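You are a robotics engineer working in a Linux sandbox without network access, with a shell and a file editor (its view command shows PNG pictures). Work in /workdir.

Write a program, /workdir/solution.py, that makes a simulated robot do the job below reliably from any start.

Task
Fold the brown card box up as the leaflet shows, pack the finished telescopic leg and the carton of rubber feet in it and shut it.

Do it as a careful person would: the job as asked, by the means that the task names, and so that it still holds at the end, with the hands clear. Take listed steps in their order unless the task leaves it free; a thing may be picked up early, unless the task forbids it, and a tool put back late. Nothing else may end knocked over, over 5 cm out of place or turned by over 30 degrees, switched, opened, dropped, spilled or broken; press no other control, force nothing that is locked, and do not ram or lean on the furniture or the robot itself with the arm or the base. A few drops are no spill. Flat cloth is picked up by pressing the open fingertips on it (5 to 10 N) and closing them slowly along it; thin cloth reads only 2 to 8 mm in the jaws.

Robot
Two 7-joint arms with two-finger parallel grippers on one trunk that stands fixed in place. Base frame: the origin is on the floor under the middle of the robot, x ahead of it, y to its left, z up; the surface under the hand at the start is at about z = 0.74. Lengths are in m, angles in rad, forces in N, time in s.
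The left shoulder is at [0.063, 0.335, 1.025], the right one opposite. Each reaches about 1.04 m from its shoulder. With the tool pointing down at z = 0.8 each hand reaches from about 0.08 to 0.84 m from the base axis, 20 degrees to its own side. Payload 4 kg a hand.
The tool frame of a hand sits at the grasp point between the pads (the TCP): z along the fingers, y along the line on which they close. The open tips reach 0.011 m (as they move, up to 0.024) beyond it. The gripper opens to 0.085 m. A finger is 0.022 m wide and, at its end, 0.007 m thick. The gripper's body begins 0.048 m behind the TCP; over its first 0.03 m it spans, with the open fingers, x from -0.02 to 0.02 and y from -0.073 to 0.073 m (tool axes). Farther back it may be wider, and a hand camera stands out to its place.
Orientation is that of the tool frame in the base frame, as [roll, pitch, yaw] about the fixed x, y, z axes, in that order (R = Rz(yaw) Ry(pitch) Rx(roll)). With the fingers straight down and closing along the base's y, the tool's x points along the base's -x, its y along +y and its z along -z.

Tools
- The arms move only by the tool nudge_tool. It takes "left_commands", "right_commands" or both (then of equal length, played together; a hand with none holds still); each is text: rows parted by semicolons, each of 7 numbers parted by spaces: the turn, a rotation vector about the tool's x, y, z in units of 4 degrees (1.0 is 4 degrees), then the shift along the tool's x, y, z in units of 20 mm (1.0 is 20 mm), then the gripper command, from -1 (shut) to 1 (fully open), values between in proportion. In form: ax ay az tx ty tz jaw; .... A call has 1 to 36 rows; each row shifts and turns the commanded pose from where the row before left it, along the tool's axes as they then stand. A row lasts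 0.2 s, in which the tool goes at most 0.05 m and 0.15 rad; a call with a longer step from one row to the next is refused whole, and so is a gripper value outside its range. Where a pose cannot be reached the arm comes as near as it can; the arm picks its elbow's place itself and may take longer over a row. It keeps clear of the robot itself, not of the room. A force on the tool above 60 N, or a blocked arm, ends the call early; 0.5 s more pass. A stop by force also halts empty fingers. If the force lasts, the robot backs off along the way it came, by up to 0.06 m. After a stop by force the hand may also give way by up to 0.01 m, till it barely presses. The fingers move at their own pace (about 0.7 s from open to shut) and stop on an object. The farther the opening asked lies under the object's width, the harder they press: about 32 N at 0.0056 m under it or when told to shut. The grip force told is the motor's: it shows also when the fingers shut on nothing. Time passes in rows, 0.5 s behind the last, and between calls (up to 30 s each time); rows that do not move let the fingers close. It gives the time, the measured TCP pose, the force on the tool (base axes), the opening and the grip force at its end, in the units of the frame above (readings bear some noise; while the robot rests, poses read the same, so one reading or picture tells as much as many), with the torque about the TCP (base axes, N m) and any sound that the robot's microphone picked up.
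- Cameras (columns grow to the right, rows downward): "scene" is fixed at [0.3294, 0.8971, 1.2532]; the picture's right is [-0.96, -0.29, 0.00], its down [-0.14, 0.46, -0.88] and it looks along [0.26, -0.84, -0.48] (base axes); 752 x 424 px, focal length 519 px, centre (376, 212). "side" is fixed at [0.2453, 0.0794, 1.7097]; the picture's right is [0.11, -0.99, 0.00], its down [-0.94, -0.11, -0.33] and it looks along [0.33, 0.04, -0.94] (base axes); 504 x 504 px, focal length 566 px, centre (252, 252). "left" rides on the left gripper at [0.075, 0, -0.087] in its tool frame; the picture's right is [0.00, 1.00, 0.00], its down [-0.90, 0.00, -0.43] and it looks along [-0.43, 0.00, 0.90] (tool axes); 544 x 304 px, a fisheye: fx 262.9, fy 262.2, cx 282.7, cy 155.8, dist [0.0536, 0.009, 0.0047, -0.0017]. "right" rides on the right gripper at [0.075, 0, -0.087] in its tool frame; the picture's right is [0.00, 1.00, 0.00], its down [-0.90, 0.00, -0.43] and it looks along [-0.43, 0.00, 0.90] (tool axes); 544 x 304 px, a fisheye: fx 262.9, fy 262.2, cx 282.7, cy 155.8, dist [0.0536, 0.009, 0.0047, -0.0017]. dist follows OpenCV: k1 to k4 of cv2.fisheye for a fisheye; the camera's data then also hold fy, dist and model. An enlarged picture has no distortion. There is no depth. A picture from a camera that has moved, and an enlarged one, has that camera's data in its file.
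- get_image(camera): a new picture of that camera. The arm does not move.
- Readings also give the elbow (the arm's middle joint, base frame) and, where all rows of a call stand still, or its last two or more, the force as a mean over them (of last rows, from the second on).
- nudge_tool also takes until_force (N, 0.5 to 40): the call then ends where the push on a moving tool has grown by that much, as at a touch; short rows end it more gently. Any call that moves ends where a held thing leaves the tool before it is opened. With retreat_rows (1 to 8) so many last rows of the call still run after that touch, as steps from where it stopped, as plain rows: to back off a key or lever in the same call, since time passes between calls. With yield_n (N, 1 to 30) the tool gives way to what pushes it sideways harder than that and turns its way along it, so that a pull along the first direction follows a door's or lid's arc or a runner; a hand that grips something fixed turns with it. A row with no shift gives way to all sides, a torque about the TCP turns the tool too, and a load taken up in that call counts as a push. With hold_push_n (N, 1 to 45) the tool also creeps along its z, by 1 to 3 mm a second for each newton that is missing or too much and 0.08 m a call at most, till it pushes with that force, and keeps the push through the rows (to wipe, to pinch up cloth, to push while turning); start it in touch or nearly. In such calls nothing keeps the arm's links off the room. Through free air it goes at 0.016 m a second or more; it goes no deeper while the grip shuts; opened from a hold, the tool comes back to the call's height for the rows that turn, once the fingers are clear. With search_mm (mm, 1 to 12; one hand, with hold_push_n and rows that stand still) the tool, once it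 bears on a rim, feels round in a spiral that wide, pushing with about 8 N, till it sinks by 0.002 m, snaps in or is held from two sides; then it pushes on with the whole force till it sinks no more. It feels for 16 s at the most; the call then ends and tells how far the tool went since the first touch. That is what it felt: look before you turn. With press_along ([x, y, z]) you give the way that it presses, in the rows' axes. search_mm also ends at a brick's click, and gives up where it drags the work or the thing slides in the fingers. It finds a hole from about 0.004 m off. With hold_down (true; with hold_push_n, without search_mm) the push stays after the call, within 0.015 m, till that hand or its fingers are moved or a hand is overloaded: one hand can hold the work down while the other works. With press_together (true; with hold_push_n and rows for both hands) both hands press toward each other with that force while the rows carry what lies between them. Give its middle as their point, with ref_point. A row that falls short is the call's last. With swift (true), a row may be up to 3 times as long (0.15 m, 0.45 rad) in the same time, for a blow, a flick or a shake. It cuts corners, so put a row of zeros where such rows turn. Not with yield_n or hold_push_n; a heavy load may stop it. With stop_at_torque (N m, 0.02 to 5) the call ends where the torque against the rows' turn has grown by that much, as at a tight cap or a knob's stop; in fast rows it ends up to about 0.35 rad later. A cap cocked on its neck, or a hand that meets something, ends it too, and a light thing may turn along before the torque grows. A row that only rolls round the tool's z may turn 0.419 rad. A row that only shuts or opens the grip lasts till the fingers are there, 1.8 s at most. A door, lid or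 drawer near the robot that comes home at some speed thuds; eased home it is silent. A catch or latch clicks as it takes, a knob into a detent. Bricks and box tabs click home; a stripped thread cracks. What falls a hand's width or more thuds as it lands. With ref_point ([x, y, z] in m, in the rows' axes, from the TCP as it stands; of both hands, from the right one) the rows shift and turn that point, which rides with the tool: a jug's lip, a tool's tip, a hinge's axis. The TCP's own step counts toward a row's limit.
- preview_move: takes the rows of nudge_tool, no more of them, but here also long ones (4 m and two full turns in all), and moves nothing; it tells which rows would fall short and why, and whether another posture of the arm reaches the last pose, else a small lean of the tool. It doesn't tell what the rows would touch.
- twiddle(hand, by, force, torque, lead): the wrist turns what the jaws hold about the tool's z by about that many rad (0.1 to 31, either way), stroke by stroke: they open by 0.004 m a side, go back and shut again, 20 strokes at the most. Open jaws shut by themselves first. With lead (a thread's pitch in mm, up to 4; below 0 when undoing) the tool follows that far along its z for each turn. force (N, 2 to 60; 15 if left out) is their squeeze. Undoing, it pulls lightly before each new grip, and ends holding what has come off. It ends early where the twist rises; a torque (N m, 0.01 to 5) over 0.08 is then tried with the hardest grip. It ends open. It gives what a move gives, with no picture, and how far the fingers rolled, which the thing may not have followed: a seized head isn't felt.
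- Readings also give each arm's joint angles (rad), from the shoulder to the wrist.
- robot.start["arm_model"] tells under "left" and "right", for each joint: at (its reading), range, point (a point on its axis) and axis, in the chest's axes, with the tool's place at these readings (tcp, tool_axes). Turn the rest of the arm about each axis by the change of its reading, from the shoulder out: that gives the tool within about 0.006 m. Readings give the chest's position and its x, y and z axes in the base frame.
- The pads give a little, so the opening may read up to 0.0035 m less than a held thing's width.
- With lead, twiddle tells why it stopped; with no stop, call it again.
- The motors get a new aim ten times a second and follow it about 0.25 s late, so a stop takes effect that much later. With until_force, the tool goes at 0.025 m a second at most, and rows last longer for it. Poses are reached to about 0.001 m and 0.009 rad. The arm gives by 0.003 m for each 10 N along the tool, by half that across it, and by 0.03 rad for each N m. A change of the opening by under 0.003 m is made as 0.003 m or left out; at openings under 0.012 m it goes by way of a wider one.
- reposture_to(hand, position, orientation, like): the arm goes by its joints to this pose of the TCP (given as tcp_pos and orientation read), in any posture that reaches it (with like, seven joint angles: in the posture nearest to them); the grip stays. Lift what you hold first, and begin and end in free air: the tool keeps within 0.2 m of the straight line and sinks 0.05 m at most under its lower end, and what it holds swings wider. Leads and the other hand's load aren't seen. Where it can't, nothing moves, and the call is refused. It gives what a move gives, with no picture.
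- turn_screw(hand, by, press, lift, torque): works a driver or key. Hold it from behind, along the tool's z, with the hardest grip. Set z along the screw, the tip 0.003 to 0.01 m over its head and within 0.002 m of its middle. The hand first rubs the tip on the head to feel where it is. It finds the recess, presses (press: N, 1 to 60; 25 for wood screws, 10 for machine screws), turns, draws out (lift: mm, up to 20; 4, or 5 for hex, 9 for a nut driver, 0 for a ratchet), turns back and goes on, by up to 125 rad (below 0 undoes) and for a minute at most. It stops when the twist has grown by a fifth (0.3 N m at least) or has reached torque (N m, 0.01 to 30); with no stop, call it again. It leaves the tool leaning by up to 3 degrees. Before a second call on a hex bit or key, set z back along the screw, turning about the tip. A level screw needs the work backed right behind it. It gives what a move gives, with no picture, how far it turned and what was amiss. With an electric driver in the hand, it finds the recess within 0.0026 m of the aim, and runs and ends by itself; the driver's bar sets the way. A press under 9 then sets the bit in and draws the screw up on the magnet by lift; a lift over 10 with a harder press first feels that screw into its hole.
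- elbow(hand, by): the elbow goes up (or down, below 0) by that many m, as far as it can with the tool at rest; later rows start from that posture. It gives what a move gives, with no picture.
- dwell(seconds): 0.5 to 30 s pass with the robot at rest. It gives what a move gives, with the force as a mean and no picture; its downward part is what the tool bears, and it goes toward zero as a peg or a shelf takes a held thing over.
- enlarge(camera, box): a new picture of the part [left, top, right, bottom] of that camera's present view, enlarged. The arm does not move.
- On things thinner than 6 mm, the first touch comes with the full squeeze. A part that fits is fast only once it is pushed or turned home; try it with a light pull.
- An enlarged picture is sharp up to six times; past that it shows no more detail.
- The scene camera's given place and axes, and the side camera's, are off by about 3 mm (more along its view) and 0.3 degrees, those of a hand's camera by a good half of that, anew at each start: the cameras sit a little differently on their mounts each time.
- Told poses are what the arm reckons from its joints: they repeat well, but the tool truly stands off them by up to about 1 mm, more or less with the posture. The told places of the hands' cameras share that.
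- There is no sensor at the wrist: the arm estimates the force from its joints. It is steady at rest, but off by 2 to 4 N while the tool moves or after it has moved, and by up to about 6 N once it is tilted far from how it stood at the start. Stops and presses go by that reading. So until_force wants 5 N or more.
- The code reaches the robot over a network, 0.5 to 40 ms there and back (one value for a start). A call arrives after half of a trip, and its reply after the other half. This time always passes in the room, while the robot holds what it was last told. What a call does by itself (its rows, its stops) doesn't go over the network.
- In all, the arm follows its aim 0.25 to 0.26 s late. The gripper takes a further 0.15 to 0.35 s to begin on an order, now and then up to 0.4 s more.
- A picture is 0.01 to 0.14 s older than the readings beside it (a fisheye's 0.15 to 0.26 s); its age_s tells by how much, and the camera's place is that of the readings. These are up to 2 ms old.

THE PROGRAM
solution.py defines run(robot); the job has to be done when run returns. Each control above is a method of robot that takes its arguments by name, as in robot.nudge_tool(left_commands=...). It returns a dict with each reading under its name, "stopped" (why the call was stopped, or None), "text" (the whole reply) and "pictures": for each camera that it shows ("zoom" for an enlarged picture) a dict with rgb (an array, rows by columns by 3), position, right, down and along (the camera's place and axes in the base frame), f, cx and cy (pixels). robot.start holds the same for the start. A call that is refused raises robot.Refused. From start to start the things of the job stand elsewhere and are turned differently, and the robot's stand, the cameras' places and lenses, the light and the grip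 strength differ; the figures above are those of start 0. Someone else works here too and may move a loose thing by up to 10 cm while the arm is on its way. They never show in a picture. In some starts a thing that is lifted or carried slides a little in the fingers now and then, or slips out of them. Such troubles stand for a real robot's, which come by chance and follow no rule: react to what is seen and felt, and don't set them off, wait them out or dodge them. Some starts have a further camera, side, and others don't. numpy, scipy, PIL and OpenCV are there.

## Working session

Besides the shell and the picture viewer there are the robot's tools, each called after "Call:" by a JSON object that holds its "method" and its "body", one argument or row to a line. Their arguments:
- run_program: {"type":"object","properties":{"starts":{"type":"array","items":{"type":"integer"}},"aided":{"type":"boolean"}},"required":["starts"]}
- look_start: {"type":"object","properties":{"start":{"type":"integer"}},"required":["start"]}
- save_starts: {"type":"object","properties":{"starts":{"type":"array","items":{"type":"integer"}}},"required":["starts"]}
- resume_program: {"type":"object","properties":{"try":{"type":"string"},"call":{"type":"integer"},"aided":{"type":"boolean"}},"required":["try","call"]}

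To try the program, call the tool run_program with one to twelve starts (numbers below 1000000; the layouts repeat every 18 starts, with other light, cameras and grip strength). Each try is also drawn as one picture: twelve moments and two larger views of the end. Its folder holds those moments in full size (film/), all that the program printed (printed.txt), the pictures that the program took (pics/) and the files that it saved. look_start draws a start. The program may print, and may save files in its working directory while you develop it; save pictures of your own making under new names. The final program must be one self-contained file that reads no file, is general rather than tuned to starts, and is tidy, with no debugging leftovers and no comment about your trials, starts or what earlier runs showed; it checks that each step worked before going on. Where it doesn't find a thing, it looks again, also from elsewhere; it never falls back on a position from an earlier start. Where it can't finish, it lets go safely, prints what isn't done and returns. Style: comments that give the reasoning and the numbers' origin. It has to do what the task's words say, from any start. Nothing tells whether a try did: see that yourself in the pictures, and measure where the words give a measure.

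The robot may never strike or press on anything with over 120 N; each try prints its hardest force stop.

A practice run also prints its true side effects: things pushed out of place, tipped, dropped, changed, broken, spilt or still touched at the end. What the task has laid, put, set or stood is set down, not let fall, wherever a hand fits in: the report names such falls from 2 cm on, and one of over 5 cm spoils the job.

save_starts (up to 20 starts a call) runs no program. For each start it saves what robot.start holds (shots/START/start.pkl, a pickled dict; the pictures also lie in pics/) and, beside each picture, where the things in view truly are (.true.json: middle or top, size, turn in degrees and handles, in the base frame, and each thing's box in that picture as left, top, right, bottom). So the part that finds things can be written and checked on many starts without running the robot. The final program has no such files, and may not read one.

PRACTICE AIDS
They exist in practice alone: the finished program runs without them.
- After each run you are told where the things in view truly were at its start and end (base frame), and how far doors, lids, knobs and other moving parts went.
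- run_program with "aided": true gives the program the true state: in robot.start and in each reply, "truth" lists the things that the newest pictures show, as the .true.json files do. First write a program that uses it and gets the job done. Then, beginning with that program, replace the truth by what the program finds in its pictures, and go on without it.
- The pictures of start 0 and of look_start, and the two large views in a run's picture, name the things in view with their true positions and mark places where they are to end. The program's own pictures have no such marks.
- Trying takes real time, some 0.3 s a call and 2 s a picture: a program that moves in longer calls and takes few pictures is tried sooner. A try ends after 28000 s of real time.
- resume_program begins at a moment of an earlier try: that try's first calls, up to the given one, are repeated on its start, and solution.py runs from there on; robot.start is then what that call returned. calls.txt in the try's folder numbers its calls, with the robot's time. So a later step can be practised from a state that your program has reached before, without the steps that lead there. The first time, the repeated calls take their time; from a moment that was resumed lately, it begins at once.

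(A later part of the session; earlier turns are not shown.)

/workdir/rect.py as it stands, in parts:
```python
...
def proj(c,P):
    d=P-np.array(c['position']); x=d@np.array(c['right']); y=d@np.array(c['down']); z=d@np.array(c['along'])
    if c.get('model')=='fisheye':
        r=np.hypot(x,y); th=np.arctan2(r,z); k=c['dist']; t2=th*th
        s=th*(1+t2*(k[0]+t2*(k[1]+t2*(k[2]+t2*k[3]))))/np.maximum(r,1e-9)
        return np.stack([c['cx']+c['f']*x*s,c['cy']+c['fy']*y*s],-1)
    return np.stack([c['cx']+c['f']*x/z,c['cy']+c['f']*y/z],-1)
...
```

View /workdir/v1.png

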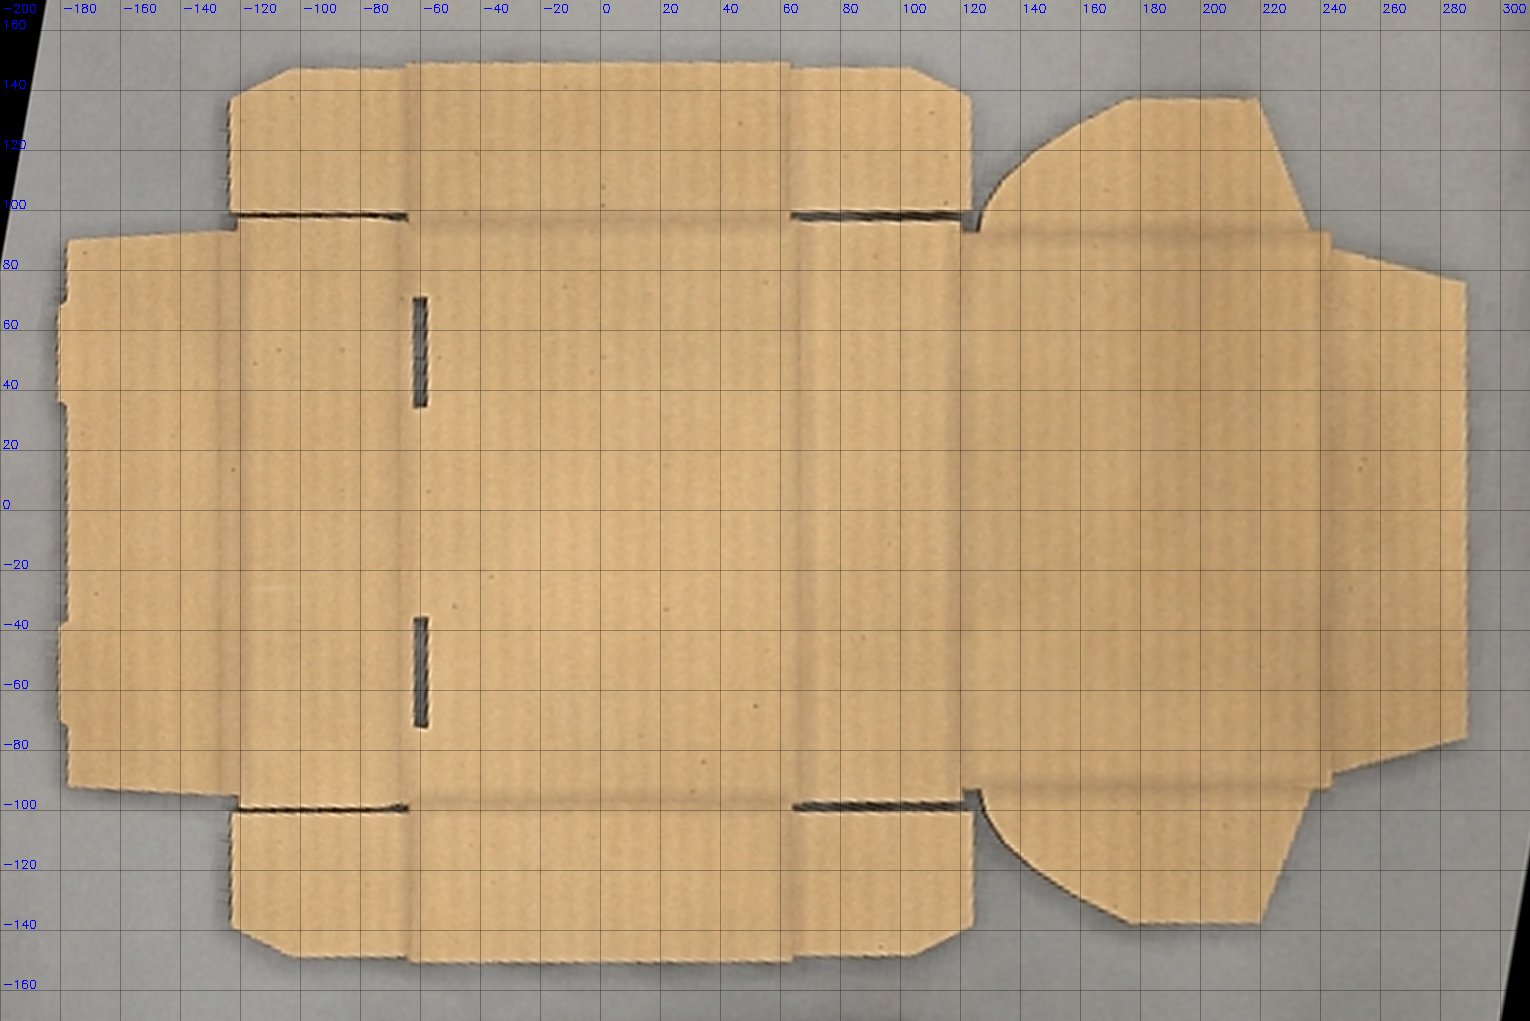

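```bash
cd /workdir
cat > dev.py <<'E'
import numpy as np, time
from scipy.spatial.transform import Rotation as Rot, Slerp
from PIL import Image
np.set_printoptions(precision=4,suppress=True,linewidth=200)
H=('left','right')
def rz(a): return Rot.from_euler('z',a,degrees=True).as_matrix()
def rax(ax,a): return Rot.from_rotvec(np.radians(a)*np.array(ax,float)/np.linalg.norm(ax)).as_matrix()
def unit(v): v=np.array(v,float); return v/np.linalg.norm(v)
def tool(z,x):
    z=unit(z); x=np.array(x,float); x=unit(x-z*(x@z)); return np.stack([x,np.cross(z,x),z],1)
def tip(w):  # reach of the tips beyond the TCP
    return np.interp(w,[0,0.02,0.04,0.06,0.085],[0.024,0.0238,0.022,0.0186,0.011])
class Rig:
    def __init__(s,robot):
        s.r=robot; s.truth={}; s.jaw={}; s.take(robot.start); s.cmd={}
        for h in H:
            s.cmd[h]=s.pose(h); s.jaw[h]=round(float(np.clip(s.last[h+'_gripper_width']/0.085*2-1,-1,1)),2)
            if s.jaw[h]<-0.9: s.jaw[h]=-1
    def take(s,r):
        s.last=r
        t=r.get('truth')
        if t:
            if isinstance(t,dict): t=t.get('things',t)
            s.fresh=set()
            for k in t: n=k['name'].replace('brown card box ',''); s.truth[n]=k; s.fresh.add(n)
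        return r
    def pose(s,h): return np.array(s.last[h+'_tcp_pos']),Rot.from_euler('xyz',s.last[h+'_orientation']).as_matrix()
    def F(s,h): return np.array(s.last[h+'_contact_force'])
    def go(s,left=None,right=None,v=0.15,w=0.6,pad=0,**kw):
        """each: list of (p,R,jaw); equal lengths"""
        way={h:x for h,x in (('left',left),('right',right)) if x is not None}
        way={h:(x if isinstance(x,list) else [x]) for h,x in way.items()}
        cur={h:s.cmd[h] for h in way}; seq={h:[] for h in way}; jaw=dict(s.jaw)
        for i in range(len(next(iter(way.values())))):
            n=1; tg={}
            for h in way:
                p,R,*j=way[h][i]; p=cur[h][0] if p is None else np.array(p,float); R=cur[h][1] if R is None else R
                if j and j[0] is not None: jaw[h]=j[0]
                rv=Rot.from_matrix(cur[h][1].T@R).as_rotvec(); tg[h]=(p,R,rv)
                n=max(n,int(np.ceil(np.linalg.norm(p-cur[h][0])/(v*0.2)-1e-6)),int(np.ceil(np.linalg.norm(rv)/(w*0.2)-1e-6)))
            for h in way:
                p,R,rv=tg[h]
                for k in range(1,n+1): seq[h].append((cur[h][0]+(p-cur[h][0])*k/n,cur[h][1]@Rot.from_rotvec(rv*k/n).as_matrix(),jaw[h]))
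                cur[h]=(p,R)
        for h in way: seq[h]+= [seq[h][-1]]*pad
        N=len(next(iter(seq.values())))
        for a in range(0,N,36):
            args={}
            for h in way:
                p0,R0=s.base(h); rows=[]
                for p,R,j in seq[h][a:a+36]:
                    rows.append(' '.join('%.4f'%x for x in [*(Rot.from_matrix(R0.T@R).as_rotvec()/np.radians(4)),*(R0.T@(p-p0)/0.02),j])); p0,R0=p,R
                args[h+'_commands']='; '.join(rows); s.cmd[h]=(p0,R0); s.jaw[h]=j
            t=time.time(); r=s.take(s.r.nudge_tool(**args,**kw)); s.dt=time.time()-t
            if r['stopped'] or 'hold_push_n' in kw:
                for h in way: s.cmd[h]=s.pose(h)
            if r['stopped']: print('  STOP',r['stopped']); break
        return r
    def base(s,h): return s.pose(h)
    def box(s):
        b=s.truth['brown card box']; return np.array([*b['centre'][:2],0.74]),rz(b['yaw']+90)
    def look(s,cam='side'): return s.take(s.r.get_image(camera=cam))
    def show(s,tag=''):
        b=s.truth.get('brown card box')
        ab=lambda n:''.join(w[0] for w in n.split())
        print(tag,'t=%.1f'%s.last['clock'],*['%s err%s F%s w%.1f'%(h[0],((s.pose(h)[0]-s.cmd[h][0])*1000).round(1),s.F(h).round(1),s.last[h+'_gripper_width']*1000) for h in H])
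        if b: print('     box',b['centre'],b['yaw'],b['tilt'],' '.join('%s=%.0f'%(ab(n),t['now']) for n,t in sorted(s.truth.items()) if 'now' in t and n in s.fresh and abs(t['now'])>0.5))
    def zoom(s,cam,P,size,name):
        from rect import proj
        c=s.r.start['pictures'].get(cam) or s.look(cam)['pictures'][cam]
        q=proj(c,np.array(P)); d=c['f']*size/2/np.linalg.norm(np.array(P)-c['position']); h,w=c['rgb'].shape[:2]
        dx=d*w/h
        r=s.take(s.r.enlarge(camera=cam,box=[int(max(0,q[0]-dx)),int(max(0,q[1]-d)),int(min(w,q[0]+dx)),int(min(h,q[1]+d))]))
        Image.fromarray(r['pictures']['zoom']['rgb']).save(name+'.png')
E
cat > solution.py <<'E'
import sys; sys.path.insert(0,'/workdir')
from dev import *
def run(robot):
    g=Rig(robot); print(type(robot.start['truth']))
    o,B=g.box(); W=lambda u,v,z:o+B@np.array([u,v,z])/1000
    D=tool([0,0,-1],-B[:,0])
    r=g.go(left=(W(0,0,60),D,0.6)); print(g.dt,r['text'],list(r['pictures']),'truth' in r); g.show('above')
    r=g.go(left=(W(0,0,0),D,0.6),until_force=8,v=0.025); print(g.dt,r['text']); g.show('touch')
    p,R=g.pose('left')
    r=g.go(left=(p,R),pad=2); print(g.dt,g.pose('left')[0]); g.show('still')
    r=g.go(left=(p+[0,0.08,0],rz(45)@R),v=0.04,w=0.3,hold_push_n=8); print(g.dt,r['text']); g.look(); g.show('slid')
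    p,R=g.pose('left')
    r=g.go(left=(p+[0,0,0.1],R)); g.look(); g.show('up')
E
```

```text
(no output)
```

Call:
{"method": "run_program", "body": {
  "starts": [3],
  "aided": true
}}

```text
start 3: the program crashed; ended at 9 s after 5 calls; force stops 0; side effects: spares box is still touched; picture: runs/003_start3/film.png
truly, at the start (base frame, m): brown card box middle [0.427, 0.155, 0.741], turned -84.0 degrees; finished telescopic leg middle [0.339, -0.197, 0.76], turned 91.0 degrees; brown card box inside top [0.429, 0.155, 0.743], turned -84.0 degrees; carton of rubber feet middle [0.401, -0.199, 0.76], turned 91.0 degrees; brown card box left back ear middle [0.506, 0.287, 0.741], turned to 0.0 degrees (shut 90.0, open 0.0); brown card box left side middle [0.414, 0.277, 0.741], turned to 0.0 degrees (shut 90.0, open 0.0); brown card box back wall middle [0.52, 0.164, 0.741], turned to -0.0 degrees (shut 90.0, open 0.0); brown card box left lid wing middle [0.599, 0.285, 0.741], turned to 0.0 degrees (shut 90.0, open 0.0); brown card box lid middle [0.607, 0.174, 0.741], turned to -0.0 degrees (shut 90.0, open 0.0); brown card box left front ear middle [0.322, 0.267, 0.741], turned to -0.0 degrees (shut 90.0, open 0.0); brown card box front wall middle [0.334, 0.145, 0.741], turned to -0.0 degrees (shut 90.0, open 0.0); order board middle [0.371, -0.19, 0.752], turned 1.0 degrees; brown card box wall top middle [0.305, 0.142, 0.741], turned to -0.0 degrees (shut 90.0, open 0.0); brown card box right back ear middle [0.532, 0.042, 0.741], turned to 0.0 degrees (shut 90.0, open 0.0); brown card box lid flap middle [0.69, 0.182, 0.741], turned to 0.0 degrees (shut 90.0, open 0.0); brown card box right side middle [0.44, 0.032, 0.741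], turned to 0.0 degrees (shut 90.0, open 0.0)
truly, at the end (base frame, m): brown card box middle [0.442, 0.206, 0.741], turned -76.0 degrees; finished telescopic leg middle [0.339, -0.197, 0.76], turned 91.0 degrees; brown card box inside top [0.444, 0.206, 0.743], turned -76.0 degrees; carton of rubber feet middle [0.401, -0.199, 0.76], turned 91.0 degrees; brown card box front wall middle [0.352, 0.183, 0.741], turned to -0.0 degrees (shut 90.0, open 0.0); brown card box left side middle [0.412, 0.325, 0.742], turned to 0.1 degrees (shut 90.0, open 0.0); brown card box back wall middle [0.532, 0.229, 0.741], turned to 0.0 degrees (shut 90.0, open 0.0); brown card box wall top middle [0.323, 0.175, 0.741], turned to 0.0 degrees (shut 90.0, open 0.0); brown card box left front ear middle [0.322, 0.302, 0.742], turned to 0.0 degrees (shut 90.0, open 0.0); brown card box left back ear middle [0.501, 0.348, 0.742], turned to 0.1 degrees (shut 90.0, open 0.0); brown card box inner wall middle [0.294, 0.168, 0.742], turned to 0.0 degrees (shut 90.0, open 0.0); brown card box right side middle [0.473, 0.086, 0.742], turned to 0.1 degrees (shut 90.0, open 0.0); brown card box right front ear middle [0.383, 0.064, 0.742], turned to 0.0 degrees (shut 90.0, open 0.0); brown card box right back ear middle [0.562, 0.11, 0.742], turned to 0.1 degrees (shut 90.0, open 0.0); brown card box lid middle [0.618, 0.251, 0.742], turned to -0.0 degrees (shut 90.0, open 0.0); brown card box left lid wing middle [0.593, 0.36, 0.742], turned to 0.0 degrees (shut 90.0, open 0.0)
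truly, parts that move: brown card box left back ear turns from 90 (shut) to 0 (open) degrees: 0 at the start, 0 to 0.1 on the way, 0.1 at the end; brown card box left side turns from 90 (shut) to 0 (open) degrees: 0 at the start, 0 to 0.1 on the way, 0.1 at the end; brown card box back wall turns from 90 (shut) to 0 (open) degrees: -0 at the start, -0 to -0 on the way, 0 at the end; brown card box left lid wing turns from 90 (shut) to 0 (open) degrees: 0 at the start, 0 to 0 on the way, 0 at the end; brown card box lid turns from 90 (shut) to 0 (open) degrees: -0 at the start, -0 to -0 on the way, -0 at the end; brown card box left front ear turns from 90 (shut) to 0 (open) degrees: -0 at the start, -0 to -0 on the way, 0 at the end; brown card box front wall turns from 90 (shut) to 0 (open) degrees: -0 at the start, -0 to -0 on the way, -0 at the end; brown card box wall top turns from 90 (shut) to 0 (open) degrees: -0 at the start, -0 to -0 on the way, 0 at the end

right_contact_force: [0.2, 0.7, 0.6]
right_torque: [-0.06, 0.11, -0.1]
right_gripper_width: 0.0852
right_grasp_force: 0.0
right_joint angles: [-0.48, 0.55, -1.173, 1.415, 0.503, 1.501, 2.471]
right_elbow: [0.2461, -0.437, 1.3872]
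left joints allow a turn about the tool's z of: [1.571, -6.283]
chest position: [-0.0, -0.0, 1.0248]
chest axes: [[1.0, 0.0, 0.0001], [0.0, 1.0, 0.0], [-0.0001, 0.0, 1.0]]
stopped in row 11 (left hand): the force on the tool changed by as much as was asked; the commanded pose now lies on the row's line, as far along as the tool got
touch t=4.8 l err[0. 0. 0.] F[-1.1  1.4  2.7] w68.8 r err[0.  0.  0.1] F[0.2 0.7 0.6] w85.2
     box [0.427, 0.155, 0.741] -84.0 0 
0.6059162616729736 [0.4276 0.1543 0.7594]
still t=5.9 l err[0. 0. 0.] F[-1.   1.4  2.6] w68.8 r err[0.  0.  0.1] F[0.2 0.6 0.6] w85.2
     box [0.427, 0.155, 0.741] -84.0 0 
3.4131760597229004 clock: 9.3
left_tcp_pos: [0.4276, 0.233, 0.7589]
left_orientation: [-3.131, 0.003, -2.257]
left_contact_force: [-1.9, -1.2, 8.1]
left_torque: [-0.19, -0.17, -0.14]
left_gripper_width: 0.0696
left_grasp_force: 1.9
left_joint angles: [-0.065, 0.716, -0.449, 2.08, 0.665, 0.476, 1.368]
left_elbow: [0.333, 0.354, 1.344]
right_tcp_pos: [0.4886, -0.2378, 1.059]
right_orientation: [3.14, 0.002, 3.142]
right_contact_force: [0.7, 0.5, 0.8]
right_torque: [-0.07, 0.16, -0.16]
right_gripper_width: 0.0852
right_grasp_force: 0.0
right_joint angles: [-0.48, 0.55, -1.173, 1.415, 0.503, 1.501, 2.471]
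right_elbow: [0.2461, -0.437, 1.3872]
left joints allow a turn about the tool's z of: [2.269, -6.283]
chest position: [-0.0001, -0.0001, 1.0248]
chest axes: [[1.0, 0.0, 0.0002], [0.0, 1.0, 0.0001], [-0.0002, -0.0001, 1.0]]
Traceback (most recent call last):
  File "solution.py", line 11, in run
    r=g.go(left=(p+[0,0.08,0],rz(45)@R),v=0.04,w=0.3,hold_push_n=8); print(g.dt,r['text']); g.look(); g.show('slid')
                                                                                                      ~~~~~~^^^^^^^^
  File "/workdir/dev.py", line 66, in show
    print(tag,'t=%.1f'%s.last['clock'],*['%s err%s F%s w%.1f'%(h[0],((s.pose(h)[0]-s.cmd[h][0])*1000).round(1),s.F(h).round(1),s.last[h+'_gripper_width']*1000) for h in H])
                       ~~~~~~^^^^^^^^^
KeyError: 'clock'
```

```bash
cd /workdir; head -50 runs/003_start3/printed.txt; ls runs/003_start3/pics runs/003_start3/film; cat runs/003_start3/calls.txt | cut -c1-200
```

```text
<class 'list'>
0.604722261428833 clock: 2.2
left_tcp_pos: [0.4263, 0.1544, 0.7994]
left_orientation: [3.138, -0.005, -3.039]
left_contact_force: [1.3, 0.2, 0.4]
left_torque: [0.07, 0.3, 0.04]
left_gripper_width: 0.0684
left_grasp_force: 0.1
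left_joint angles: [-0.051, 0.742, -0.738, 1.95, 0.733, 0.747, 1.909]
left_elbow: [0.341, 0.3509, 1.338]
right_tcp_pos: [0.4887, -0.2376, 1.059]
right_orientation: [-3.141, 0.002, 3.142]
right_contact_force: [0.2, -0.2, 0.0]
right_torque: [0.01, 0.06, 0.01]
right_gripper_width: 0.0852
right_grasp_force: 0.0
right_joint angles: [-0.48, 0.55, -1.173, 1.415, 0.503, 1.501, 2.471]
right_elbow: [0.2461, -0.437, 1.3872]
left joints allow a turn about the tool's z of: [1.571, -6.283]
chest position: [0.0001, -0.0, 1.0248]
chest axes: [[1.0, 0.0, 0.0], [0.0, 1.0, 0.0], [0.0, 0.0, 1.0]] [] True
above t=2.2 l err[-0.7 -0.6 -0.6] F[1.3 0.2 0.4] w68.4 r err[0.  0.  0.1] F[ 0.2 -0.2  0. ] w85.2
     box [0.427, 0.155, 0.741] -84.0 0 
  STOP stopped in row 11 (left hand): the force on the tool changed by as much as was asked; the commanded pose now lies on the row's line, as far along as the tool got
1.1853327751159668 clock: 4.8
left_tcp_pos: [0.4276, 0.1543, 0.7594]
left_orientation: [-3.138, 0.005, -3.04]
left_contact_force: [-1.1, 1.4, 2.7]
left_torque: [0.03, 0.03, -0.08]
left_gripper_width: 0.0688
left_grasp_force: 0.8
left_joint angles: [0.003, 0.808, -0.651, 1.979, 0.829, 0.635, 1.833]
left_elbow: [0.3609, 0.335, 1.3182]
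right_tcp_pos: [0.4887, -0.2376, 1.059]
right_orientation: [-3.141, 0.002, 3.142]
right_contact_force: [0.2, 0.7, 0.6]
right_torque: [-0.06, 0.11, -0.1]
right_gripper_width: 0.0852
right_grasp_force: 0.0
right_joint angles: [-0.48, 0.55, -1.173, 1.415, 0.503, 1.501, 2.471]
right_elbow: [0.2461, -0.437, 1.3872]
left joints allow a turn about the tool's z of: [1.571, -6.283]
chest position: [-0.0, -0.0, 1.0248]
chest axes: [[1.0, 0.0, 0.0001], [0.0, 1.0, 0.0], [-0.0001, 0.0, 1.0]]
stopped in row 11 (left hand): the force on the tool changed by as much as was asked; the commanded pose now lies on the row's line, as far along as the tool got
touch t=4.8 l err[0. 0. 0.] F[-1.1  1.4  2.7] w68.8 r err[0.  0.  0.1] F[0.2 0.7 0.6] w85.2
     box [0.427, 0.155, 0.741] -84.0 0 
0.6059162616729736 [0.4276 0.1543 0.7594]
still t=5.9 l err[0. 0. 0.] F[-1.   1.4  2.6] w68.8 r err[0.  0.  0.1] F[0.2 0.6 0.6] w85.2
     box [0.427, 0.155, 0.741] -84.0 0 
runs/003_start3/film:
00_0s.png
01_0s.png
02_0s.png
03_6s.png
04_6s.png
05_6s.png
06_6s.png
07_6s.png
08_6s.png
09_9s.png
10_9s.png
11_9s.png

runs/003_start3/pics:
000_left.json
000_left.png
000_right.json
000_right.png
000_scene.json
000_scene.png
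000_side.json
000_side.png
006_side.json
006_side.png
1 2.2 s nudge_tool
2 4.8 s nudge_tool
3 5.9 s nudge_tool
4 9.3 s nudge_tool
5 9.4 s get_image
```

View /workdir/runs/003_start3/film.png

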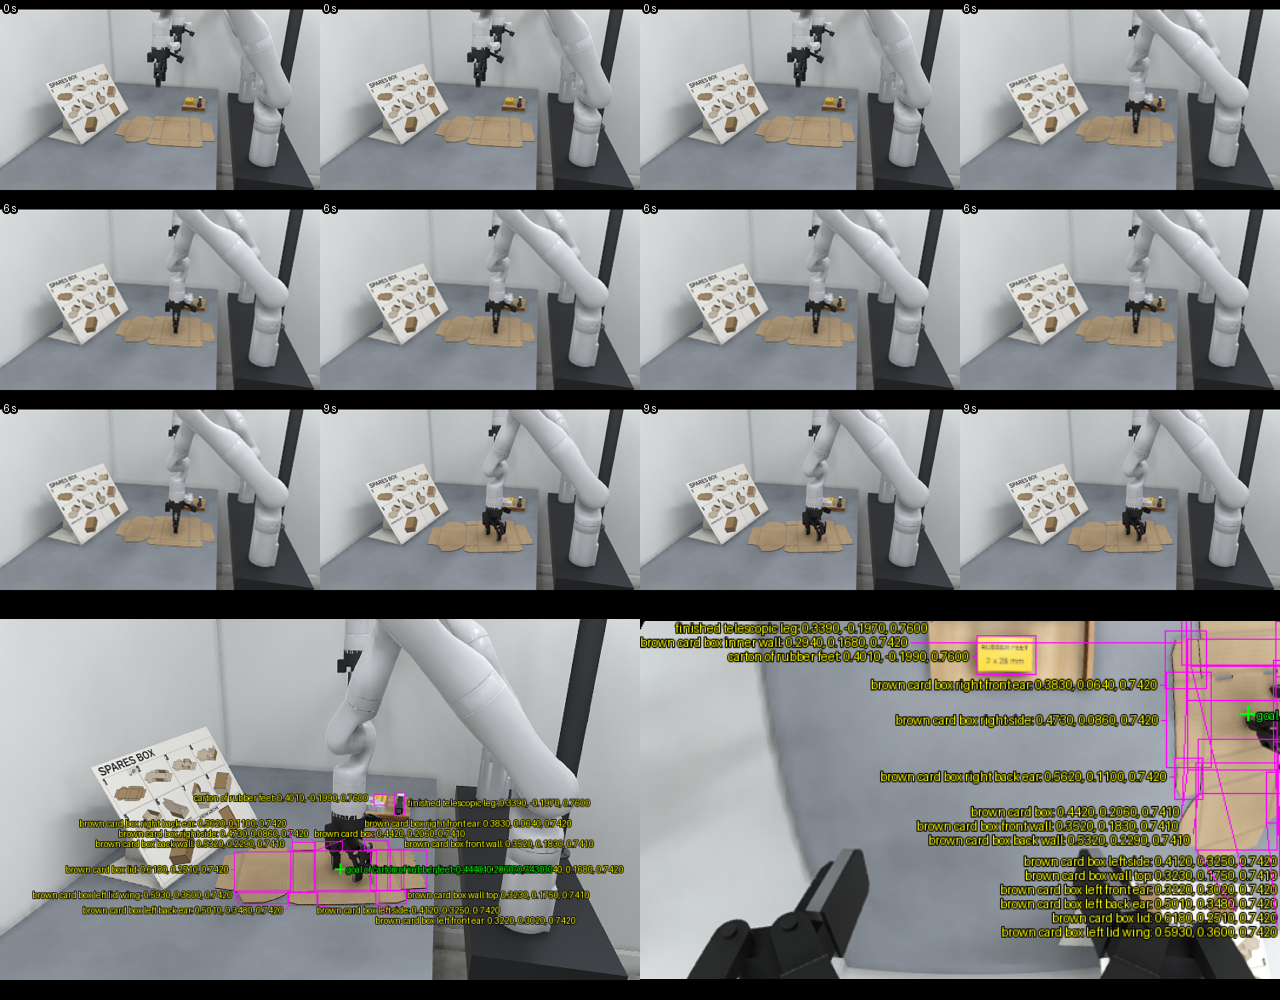

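```bash
cd /workdir; python3 - <<'E'
s=open('dev.py').read()
s=s.replace("        s.last=r\n","        if 'clock' in r: s.last=r\n").replace("def base(s,h): return s.pose(h)","def base(s,h): return s.cmd[h]")
s=s.replace("print('  STOP',r['stopped'])","print('  STOP',r['stopped'][:70])")
open('dev.py','w').write(s)
E
cat > solution.py <<'E'
import sys; sys.path.insert(0,'/workdir')
from dev import *
def run(robot):
    g=Rig(robot)
    o,B=g.box(); W=lambda u,v,z:o+B@np.array([u,v,z])/1000
    U,V,Z=B.T
    DL=tool(-Z,V); DR=tool(rax(U,20)@-Z,-V); print(DR[:,2])
    g.go(left=(W(0,170,100),DL,-1),right=(W(0,-30,100),DR,-1)); g.show('above')
    g.go(left=(W(0,170,34),DL,-1),right=(W(0,-30,40),DR,-1)); g.show('above')
    g.go(left=(W(0,170,10),DL),until_force=6,v=0.01); g.show('touch'); print(g.pose('left')[0])
    zt=g.pose('left')[0][2]
    g.go(left=(g.cmd['left'][0]+[0,0,0.001],DL)); g.show('free')
    g.go(right=(W(0,-30,10),DR),until_force=8,v=0.01); g.show('touch'); print(g.pose('right')[0])
    g.go(right=(g.cmd['right'][0]-[0,0,0.004],DR),v=0.01); g.show('press')
    g.go(left=(g.cmd['left'][0]-0.02*V,DL),until_force=5,v=0.01); g.show('edge'); p=g.cmd['left'][0]; print(B.T@(p-o))
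    g.zoom('scene',W(0,100,30),0.2,'a')
    L=0.0535
    for a in [5,10,15,20,30,40,50,60]:
        t=np.radians(a)
        g.go(left=(p-V*(L*(1-np.cos(t))+0.001)+Z*L*np.sin(t)*min(1,1.3-a/100),DL),v=0.02); g.show('arc%d'%a)
    g.zoom('scene',W(0,100,30),0.2,'b')
    for v in [120,110,100,90,80,90,100,110,120,130,140,150,160]:
        g.go(left=(W(0,v,24+30),DL),v=0.04); g.show('v%d'%v)
    g.zoom('scene',W(0,100,30),0.2,'c')
    g.go(left=(W(0,170,150),DL),right=(W(0,-30,150),DR)); g.show('end')
E
```

```text
(no output)
```

Call:
{"method": "run_program", "body": {
  "starts": [3],
  "aided": true
}}

```text
start 3: the program ran to its end; ended at 37 s after 32 calls; force stops 0; side effects: none; picture: runs/004_start3/film.png
truly, at the start (base frame, m): brown card box middle [0.427, 0.155, 0.741], turned -84.0 degrees; finished telescopic leg middle [0.339, -0.197, 0.76], turned 91.0 degrees; brown card box inside top [0.429, 0.155, 0.743], turned -84.0 degrees; carton of rubber feet middle [0.401, -0.199, 0.76], turned 91.0 degrees; brown card box left back ear middle [0.506, 0.287, 0.741], turned to 0.0 degrees (shut 90.0, open 0.0); brown card box left side middle [0.414, 0.277, 0.741], turned to 0.0 degrees (shut 90.0, open 0.0); brown card box back wall middle [0.52, 0.164, 0.741], turned to -0.0 degrees (shut 90.0, open 0.0); brown card box left lid wing middle [0.599, 0.285, 0.741], turned to 0.0 degrees (shut 90.0, open 0.0); brown card box lid middle [0.607, 0.174, 0.741], turned to -0.0 degrees (shut 90.0, open 0.0); brown card box left front ear middle [0.322, 0.267, 0.741], turned to -0.0 degrees (shut 90.0, open 0.0); brown card box front wall middle [0.334, 0.145, 0.741], turned to -0.0 degrees (shut 90.0, open 0.0); order board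 middle [0.371, -0.19, 0.752], turned 1.0 degrees; brown card box wall top middle [0.305, 0.142, 0.741], turned to -0.0 degrees (shut 90.0, open 0.0); brown card box right back ear middle [0.532, 0.042, 0.741], turned to 0.0 degrees (shut 90.0, open 0.0); brown card box lid flap middle [0.69, 0.182, 0.741], turned to 0.0 degrees (shut 90.0, open 0.0); brown card box right side middle [0.44, 0.032, 0.741], turned to 0.0 degrees (shut 90.0, open 0.0)
truly, at the end (base frame, m): brown card box middle [0.427, 0.154, 0.741], turned -84.0 degrees; finished telescopic leg middle [0.339, -0.197, 0.76], turned 91.0 degrees; brown card box inside top [0.429, 0.155, 0.743], turned -84.0 degrees; carton of rubber feet middle [0.401, -0.199, 0.76], turned 91.0 degrees; brown card box right side middle [0.44, 0.032, 0.742], turned to 0.0 degrees (shut 90.0, open 0.0); brown card box back wall middle [0.52, 0.164, 0.742], turned to 0.0 degrees (shut 90.0, open 0.0); brown card box front wall middle [0.334, 0.145, 0.742], turned to 0.0 degrees (shut 90.0, open 0.0); brown card box right back ear middle [0.532, 0.042, 0.742], turned to 0.0 degrees (shut 90.0, open 0.0); brown card box right front ear middle [0.348, 0.022, 0.742], turned to -0.0 degrees (shut 90.0, open 0.0); brown card box wall top middle [0.305, 0.142, 0.742], turned to -0.0 degrees (shut 90.0, open 0.0); brown card box left side middle [0.414, 0.277, 0.742], turned to 0.0 degrees (shut 90.0, open 0.0); brown card box inner wall middle [0.275, 0.138, 0.742], turned to -0.0 degrees (shut 90.0, open 0.0); brown card box left front ear middle [0.322, 0.267, 0.742], turned to -0.0 degrees (shut 90.0, open 0.0); brown card box left back ear middle [0.506, 0.286, 0.742], turned to 0.0 degrees (shut 90.0, open 0.0); brown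 card box lid middle [0.607, 0.173, 0.742], turned to -0.0 degrees (shut 90.0, open 0.0); brown card box right lid wing middle [0.622, 0.063, 0.742], turned to 0.0 degrees (shut 90.0, open 0.0)
truly, parts that move: brown card box left back ear turns from 90 (shut) to 0 (open) degrees: 0 at the start, 0 to 0 on the way, 0 at the end; brown card box left side turns from 90 (shut) to 0 (open) degrees: 0 at the start, 0 to 0 on the way, 0 at the end; brown card box back wall turns from 90 (shut) to 0 (open) degrees: -0 at the start, -0 to -0 on the way, 0 at the end; brown card box left lid wing turns from 90 (shut) to 0 (open) degrees: 0 at the start, 0 to 0 on the way, 0 at the end; brown card box lid turns from 90 (shut) to 0 (open) degrees: -0 at the start, -0 to -0 on the way, -0 at the end; brown card box left front ear turns from 90 (shut) to 0 (open) degrees: -0 at the start, -0 to -0 on the way, -0 at the end; brown card box front wall turns from 90 (shut) to 0 (open) degrees: -0 at the start, -0 to -0 on the way, 0 at the end; brown card box wall top turns from 90 (shut) to 0 (open) degrees: -0 at the start, -0 to -0 on the way, -0 at the end
 0 
arc30 t=20.6 l err[ 1.3 -4.9 33. ] F[-0.5  0.5  0. ] w0.0 r err[ 0.  -0.8  3.7] F[0.8 2.2 2.5] w0.0
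     box [0.427, 0.154, 0.741] -84.0 0 
arc40 t=21.5 l err[ 1.9 -5.3 32.6] F[-0.6  1.3  1.9] w0.0 r err[ 0.  -0.8  3.7] F[0.7 2.3 2.6] w0.0
     box [0.427, 0.154, 0.741] -84.0 0 
arc50 t=22.4 l err[ 2.5 -4.7 33.1] F[ 0.2  2.1 -0.2] w0.0 r err[ 0.  -0.9  3.7] F[0.8 2.3 2.5] w0.0
     box [0.427, 0.154, 0.741] -84.0 0 
arc60 t=23.3 l err[ 3.3 -4.8 32.6] F[-1.3  2.7  1.4] w0.0 r err[ 0.  -0.9  3.7] F[0.7 2.2 2.5] w0.0
     box [0.427, 0.154, 0.741] -84.0 0 
v120 t=24.4 l err[ 3.6 -4.6 33.1] F[-0.1  1.5  0.4] w0.0 r err[ 0.  -0.9  3.7] F[0.7 2.1 2.6] w0.0
     box [0.427, 0.154, 0.741] -84.0 0 
v110 t=25.4 l err[ 3.7 -4.3 32.7] F[ 0.6  2.3 -0.8] w0.0 r err[ 0.  -0.9  3.7] F[0.7 2.3 2.4] w0.0
     box [0.427, 0.154, 0.741] -84.0 0 
v100 t=26.3 l err[ 5.1 -3.8 32.7] F[ 0.5  1.7 -1.2] w0.0 r err[ 0.  -0.9  3.7] F[0.7 2.1 2.6] w0.0
     box [0.427, 0.154, 0.741] -84.0 0 
v90 t=27.2 l err[ 5.6 -4.3 32.1] F[-0.8  2.1 -1.1] w0.0 r err[ 0.  -0.9  3.7] F[0.7 2.2 2.5] w0.0
     box [0.427, 0.154, 0.741] -84.0 0 
v80 t=28.1 l err[ 6.6 -4.  32.2] F[-0.1  1.8  0.6] w0.0 r err[ 0.  -0.9  3.7] F[0.7 2.1 2.4] w0.0
     box [0.427, 0.154, 0.741] -84.0 0 
v90 t=29.1 l err[ 5.4 -4.3 32.4] F[0.5 0.9 1.1] w0.0 r err[ 0.  -0.9  3.7] F[0.8 2.  2.6] w0.0
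     box [0.427, 0.154, 0.741] -84.0 0 
v100 t=30.0 l err[ 5.2 -4.5 32.5] F[0.6 0.2 0.3] w0.0 r err[ 0.  -0.9  3.7] F[0.7 2.2 2.6] w0.0
     box [0.427, 0.154, 0.741] -84.0 0 
v110 t=30.9 l err[ 3.9 -4.7 32.4] F[ 1.7  1.3 -0.8] w0.0 r err[ 0.  -0.9  3.7] F[0.8 2.1 2.5] w0.0
     box [0.427, 0.154, 0.741] -84.0 0 
v120 t=31.8 l err[ 3.  -4.5 32.2] F[0.6 0.4 0. ] w0.0 r err[ 0.  -0.9  3.7] F[0.8 2.  2.5] w0.0
     box [0.427, 0.154, 0.741] -84.0 0 
v130 t=32.7 l err[ 2.  -4.7 32.4] F[-2.1  1.8  0.3] w0.0 r err[ 0.  -0.9  3.7] F[0.6 2.  2.6] w0.0
     box [0.427, 0.154, 0.741] -84.0 0 
v140 t=33.6 l err[ 1.4 -4.9 33.3] F[ 0.2  1.3 -0.7] w0.0 r err[ 0.  -0.9  3.7] F[0.8 2.  2.6] w0.0
     box [0.427, 0.154, 0.741] -84.0 0 
v150 t=34.6 l err[ 1.2 -5.1 33.3] F[-0.3  1.5  0.5] w0.0 r err[ 0.  -0.9  3.7] F[0.8 2.  2.7] w0.0
     box [0.427, 0.154, 0.741] -84.0 0 
v160 t=35.5 l err[-0.2 -4.7 32.9] F[-0.8  0.6  0.5] w0.0 r err[ 0.  -0.9  3.7] F[0.7 2.1 2.6] w0.0
     box [0.427, 0.154, 0.741] -84.0 0 
end t=37.0 l err[-0.5 -8.4 14.3] F[-1.   1.9  0.6] w0.0 r err[  1.7  -5.1 -47.3] F[2.4 3.3 1.5] w0.0
     box [0.427, 0.154, 0.741] -84.0 0
```

```bash
cd /workdir; grep -v "^     box" runs/004_start3/printed.txt | head -22
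```

```text
[-0.0358  0.3401 -0.9397]
above t=4.2 l err[ 2.7 -4.5  8.3] F[0.7 2.1 0.3] w0.0 r err[  1.7 -12.5   7.4] F[2.  1.8 0. ] w0.0
above t=5.3 l err[ 0.9 -5.5 30.2] F[ 1.6  0.7 -0.7] w0.0 r err[  1.4 -12.4   6.7] F[1.6 3.7 1.2] w0.0
touch t=8.2 l err[-0.9 -5.1 33.6] F[ 0.3  0.4 -0.8] w0.0 r err[  1.4 -12.5   7.2] F[1.4 3.6 1.7] w0.0
[0.4083 0.319  0.7836]
free t=8.9 l err[-0.8 -5.  33.5] F[ 0.   0.7 -1.5] w0.0 r err[  1.4 -12.5   7.2] F[1.4 3.5 1.7] w0.0
  STOP stopped in row 13 (right hand): the force on the tool changed by as mu
touch t=12.1 l err[-0.8 -5.  33.4] F[ 0.   0.  -1.5] w0.0 r err[0. 0. 0.] F[1.  1.3 0.7] w0.0
[0.4316 0.1121 0.7691]
press t=13.0 l err[-0.8 -5.  33.4] F[-0.1  0.2 -1.5] w0.0 r err[-0.3  0.2  4. ] F[0.9 2.6 2.2] w0.0
edge t=15.5 l err[ 0.9 -4.1 33. ] F[0.2 1.4 1. ] w0.0 r err[ 0.  -0.8  3.7] F[0.7 2.3 2.6] w0.0
[-0.     0.15   0.011]
arc5 t=16.7 l err[ 1.2 -5.1 33.4] F[ 0.5  1.2 -0.4] w0.0 r err[ 0.  -0.8  3.7] F[0.8 2.3 2.5] w0.0
arc10 t=17.6 l err[ 1.1 -4.4 32.8] F[-0.4  1.3  0.3] w0.0 r err[ 0.  -0.8  3.7] F[0.8 2.4 2.5] w0.0
arc15 t=18.5 l err[ 1.  -4.5 33.4] F[0.5 1.1 0. ] w0.0 r err[ 0.  -0.8  3.7] F[0.8 2.4 2.4] w0.0
arc20 t=19.4 l err[ 0.9 -5.  33.5] F[0.2 0.9 1.6] w0.0 r err[ 0.  -0.8  3.7] F[0.9 2.5 2.3] w0.0
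arc30 t=20.6 l err[ 1.3 -4.9 33. ] F[-0.5  0.5  0. ] w0.0 r err[ 0.  -0.8  3.7] F[0.8 2.2 2.5] w0.0
arc40 t=21.5 l err[ 1.9 -5.3 32.6] F[-0.6  1.3  1.9] w0.0 r err[ 0.  -0.8  3.7] F[0.7 2.3 2.6] w0.0
arc50 t=22.4 l err[ 2.5 -4.7 33.1] F[ 0.2  2.1 -0.2] w0.0 r err[ 0.  -0.9  3.7] F[0.8 2.3 2.5] w0.0
arc60 t=23.3 l err[ 3.3 -4.8 32.6] F[-1.3  2.7  1.4] w0.0 r err[ 0.  -0.9  3.7] F[0.7 2.2 2.5] w0.0
v120 t=24.4 l err[ 3.6 -4.6 33.1] F[-0.1  1.5  0.4] w0.0 r err[ 0.  -0.9  3.7] F[0.7 2.1 2.6] w0.0
v110 t=25.4 l err[ 3.7 -4.3 32.7] F[ 0.6  2.3 -0.8] w0.0 r err[ 0.  -0.9  3.7] F[0.7 2.3 2.4] w0.0
```

```bash
cd /workdir; python3 - <<'E'
s=open('dev.py').read()
s=s.replace("            if r['stopped'] or 'hold","""            ex=[l for l in r['text'].split('\\n') if not l.startswith(('clock','left_','right_','chest','left joints','right joints','stopped'))]
            if ex: print('  TEXT',' | '.join(ex)[:400])
            if r['stopped'] or 'hold""")
open('dev.py','w').write(s)
E
cat > solution.py <<'E'
import sys; sys.path.insert(0,'/workdir')
from dev import *
def run(robot):
    g=Rig(robot)
    o,B=g.box(); W=lambda u,v,z:o+B@np.array([u,v,z])/1000
    U,V,Z=B.T
    DL=tool(-Z,V); DR=tool(rax(U,20)@-Z,-V)
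    def sh(t):
        print(t,g.last['clock'],[( ((g.pose(h)[0]-g.cmd[h][0])*1000).round(1),np.degrees(Rot.from_matrix(g.pose(h)[1]@g.cmd[h][1].T).as_rotvec()).round(1),g.F(h)) for h in H],g.last['left_joint angles'],g.last['right_joint angles'])
    g.go(left=(W(0,170,100),DL,-1),right=(W(0,-30,100),DR,-1)); sh('above')
    g.go(left=(None,None),right=(None,None),pad=4); sh('wait')
    g.go(left=(W(0,170,34),DL,-1),right=(W(0,-30,40),DR,-1)); sh('above')
    g.go(left=(None,None),right=(None,None),pad=4); sh('wait')
    g.cmd={h:g.pose(h) for h in H}
    g.go(left=(W(0,170,34),DL,-1),right=(W(0,-30,40),DR,-1),v=0.05); sh('again')
    g.go(right=(W(0,-30,10),DR),until_force=8,v=0.01); sh('touch')
    for i in range(5):
        g.go(right=(g.cmd['right'][0]-[0,0,0.002],DR),v=0.01); sh('press')
    g.look('scene')
E
```

```text
(no output)
```

Call:
{"method": "run_program", "body": {
  "starts": [3],
  "aided": true
}}

```text
start 3: the program ran to its end; ended at 16 s after 12 calls; force stops 0; side effects: spares box is still touched; picture: runs/005_start3/film.png
truly, at the start (base frame, m): brown card box middle [0.427, 0.155, 0.741], turned -84.0 degrees; finished telescopic leg middle [0.339, -0.197, 0.76], turned 91.0 degrees; brown card box inside top [0.429, 0.155, 0.743], turned -84.0 degrees; carton of rubber feet middle [0.401, -0.199, 0.76], turned 91.0 degrees; brown card box left back ear middle [0.506, 0.287, 0.741], turned to 0.0 degrees (shut 90.0, open 0.0); brown card box left side middle [0.414, 0.277, 0.741], turned to 0.0 degrees (shut 90.0, open 0.0); brown card box back wall middle [0.52, 0.164, 0.741], turned to -0.0 degrees (shut 90.0, open 0.0); brown card box left lid wing middle [0.599, 0.285, 0.741], turned to 0.0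 degrees (shut 90.0, open 0.0); brown card box lid middle [0.607, 0.174, 0.741], turned to -0.0 degrees (shut 90.0, open 0.0); brown card box left front ear middle [0.322, 0.267, 0.741], turned to -0.0 degrees (shut 90.0, open 0.0); brown card box front wall middle [0.334, 0.145, 0.741], turned to -0.0 degrees (shut 90.0, open 0.0); order board middle [0.371, -0.19, 0.752], turned 1.0 degrees; brown card box wall top middle [0.305, 0.142, 0.741], turned to -0.0 degrees (shut 90.0, open 0.0); brown card box right back ear middle [0.532, 0.042, 0.741], turned to 0.0 degrees (shut 90.0, open 0.0); brown card box lid flap middle [0.69, 0.182, 0.741], turned to 0.0 degrees (shut 90.0, open 0.0); brown card box right side middle [0.44, 0.032, 0.741], turned to 0.0 degrees (shut 90.0, open 0.0)
truly, at the end (base frame, m): brown card box middle [0.427, 0.155, 0.741], turned -84.0 degrees; finished telescopic leg middle [0.339, -0.197, 0.76], turned 91.0 degrees; brown card box inside top [0.429, 0.155, 0.743], turned -84.0 degrees; carton of rubber feet middle [0.401, -0.199, 0.76], turned 91.0 degrees; brown card box left side middle [0.414, 0.277, 0.741], turned to 0.0 degrees (shut 90.0, open 0.0); brown card box right side middle [0.44, 0.032, 0.741], turned to 0.0 degrees (shut 90.0, open 0.0); brown card box back wall middle [0.52, 0.164, 0.741], turned to 0.0 degrees (shut 90.0, open 0.0); brown card box front wall middle [0.334, 0.145, 0.741], turned to 0.0 degrees (shut 90.0, open 0.0); brown card box left front ear middle [0.322, 0.268, 0.742], turned to -0.0 degrees (shut 90.0, open 0.0); brown card box left back ear middle [0.506, 0.287, 0.741], turned to 0.0 degrees (shut 90.0, open 0.0); brown card box right back ear middle [0.532, 0.042, 0.741], turned to 0.0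 degrees (shut 90.0, open 0.0); brown card box right front ear middle [0.348, 0.023, 0.742], turned to 0.0 degrees (shut 90.0, open 0.0); brown card box wall top middle [0.305, 0.142, 0.742], turned to -0.0 degrees (shut 90.0, open 0.0); brown card box inner wall middle [0.275, 0.139, 0.742], turned to -0.0 degrees (shut 90.0, open 0.0); brown card box lid middle [0.607, 0.174, 0.742], turned to -0.0 degrees (shut 90.0, open 0.0); brown card box right lid wing middle [0.622, 0.063, 0.742], turned to 0.0 degrees (shut 90.0, open 0.0)
truly, parts that move: brown card box left back ear turns from 90 (shut) to 0 (open) degrees: 0 at the start, 0 to 0 on the way, 0 at the end; brown card box left side turns from 90 (shut) to 0 (open) degrees: 0 at the start, 0 to 0 on the way, 0 at the end; brown card box back wall turns from 90 (shut) to 0 (open) degrees: -0 at the start, -0 to -0 on the way, 0 at the end; brown card box left lid wing turns from 90 (shut) to 0 (open) degrees: 0 at the start, 0 to 0 on the way, 0 at the end; brown card box lid turns from 90 (shut) to 0 (open) degrees: -0 at the start, -0 to -0 on the way, -0 at the end; brown card box left front ear turns from 90 (shut) to 0 (open) degrees: -0 at the start, -0 to -0 on the way, -0 at the end; brown card box front wall turns from 90 (shut) to 0 (open) degrees: -0 at the start, -0 to -0 on the way, 0 at the end; brown card box wall top turns from 90 (shut) to 0 (open) degrees: -0 at the start, -0 to -0 on the way, -0 at the end
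), array([-0.9,  1.7,  1.4])), (array([  1.2, -12.7,   7.4]), array([-0.5,  0.3, -3.5]), array([0.4, 2.2, 1.6]))] [-0.649, 1.726, -2.033, 2.133, 1.461, 2.047, 3.058] [0.129, 1.67, -1.84, 1.6, 1.688, 1.501, 3.056]
  TEXT left hand out of reach, approached as far as the arm can: row 1 (row 1: joint 6, 7 at its end (1 is at the shoulder); short by 0.005 m and 0.017 rad)
again 9.0 [(array([ 0.1, -5.7, 27.5]), array([ 0.2, -0.4,  3.9]), array([0.1, 1. , 0.9])), (array([  0.9, -11.7,   6.8]), array([-0.5,  0.3, -3. ]), array([0.4, 2.5, 1.3]))] [-0.649, 1.733, -2.03, 2.138, 1.468, 2.047, 3.065] [0.113, 1.606, -1.749, 1.597, 1.623, 1.41, 3.06]
  STOP stopped in row 13 (right hand): the force on the tool changed by as mu
touch 12.1 [(array([ 0.1, -5.7, 27.6]), array([ 0.2, -0.4,  3.9]), array([0. , 0.9, 0.9])), (array([0., 0., 0.]), array([0., 0., 0.]), array([0.7, 1.4, 0.9]))] [-0.649, 1.733, -2.03, 2.138, 1.468, 2.047, 3.065] [0.108, 1.627, -1.719, 1.6, 1.642, 1.381, 3.063]
  TEXT right hand out of reach, approached as far as the arm can: row 1 (row 1: joint 7 at its end (1 is at the shoulder); short by 0.002 m and 0.052 rad)
press 12.8 [(array([ 0.1, -5.6, 27.6]), array([ 0.2, -0.4,  3.9]), array([0.1, 1.1, 1.1])), (array([0.1, 0.1, 2. ]), array([-0.6,  0.4, -2.9]), array([0.8, 1.7, 0.7]))] [-0.649, 1.733, -2.03, 2.138, 1.468, 2.047, 3.065] [0.108, 1.627, -1.719, 1.6, 1.642, 1.381, 3.063]
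press 13.5 [(array([-0. , -5.7, 27.6]), array([ 0.2, -0.4,  3.9]), array([-0.1,  1. ,  1. ])), (array([0.1, 0.1, 3.9]), array([-0.4,  0.4, -2.9]), array([0.4, 1.1, 3.5]))] [-0.649, 1.733, -2.03, 2.138, 1.468, 2.047, 3.065] [0.108, 1.627, -1.719, 1.6, 1.642, 1.379, 3.063]
press 14.2 [(array([-0. , -5.7, 27.7]), array([ 0.2, -0.4,  3.9]), array([0.3, 1.1, 1.1])), (array([0.1, 0.1, 5.7]), array([-0.4,  0.4, -2.9]), array([-0.2,  0.4,  6.8]))] [-0.649, 1.733, -2.03, 2.138, 1.468, 2.047, 3.065] [0.108, 1.627, -1.717, 1.602, 1.642, 1.377, 3.063]
press 14.9 [(array([-0. , -5.7, 27.7]), array([ 0.2, -0.4,  3.9]), array([0. , 1.1, 1.1])), (array([0.1, 0.1, 7.6]), array([-0.4,  0.4, -2.9]), array([-0.9, -0.5, 10. ]))] [-0.649, 1.733, -2.03, 2.138, 1.468, 2.047, 3.065] [0.106, 1.627, -1.716, 1.602, 1.642, 1.375, 3.063]
press 15.7 [(array([-0.1, -5.7, 27.7]), array([ 0.2, -0.4,  3.9]), array([0.1, 1. , 1.2])), (array([0.1, 0.1, 9.6]), array([-0.3,  0.3, -2.9]), array([-1.4, -1.4, 13.3]))] [-0.649, 1.733, -2.03, 2.138, 1.468, 2.047, 3.065] [0.106, 1.627, -1.716, 1.602, 1.642, 1.375, 3.063]
```

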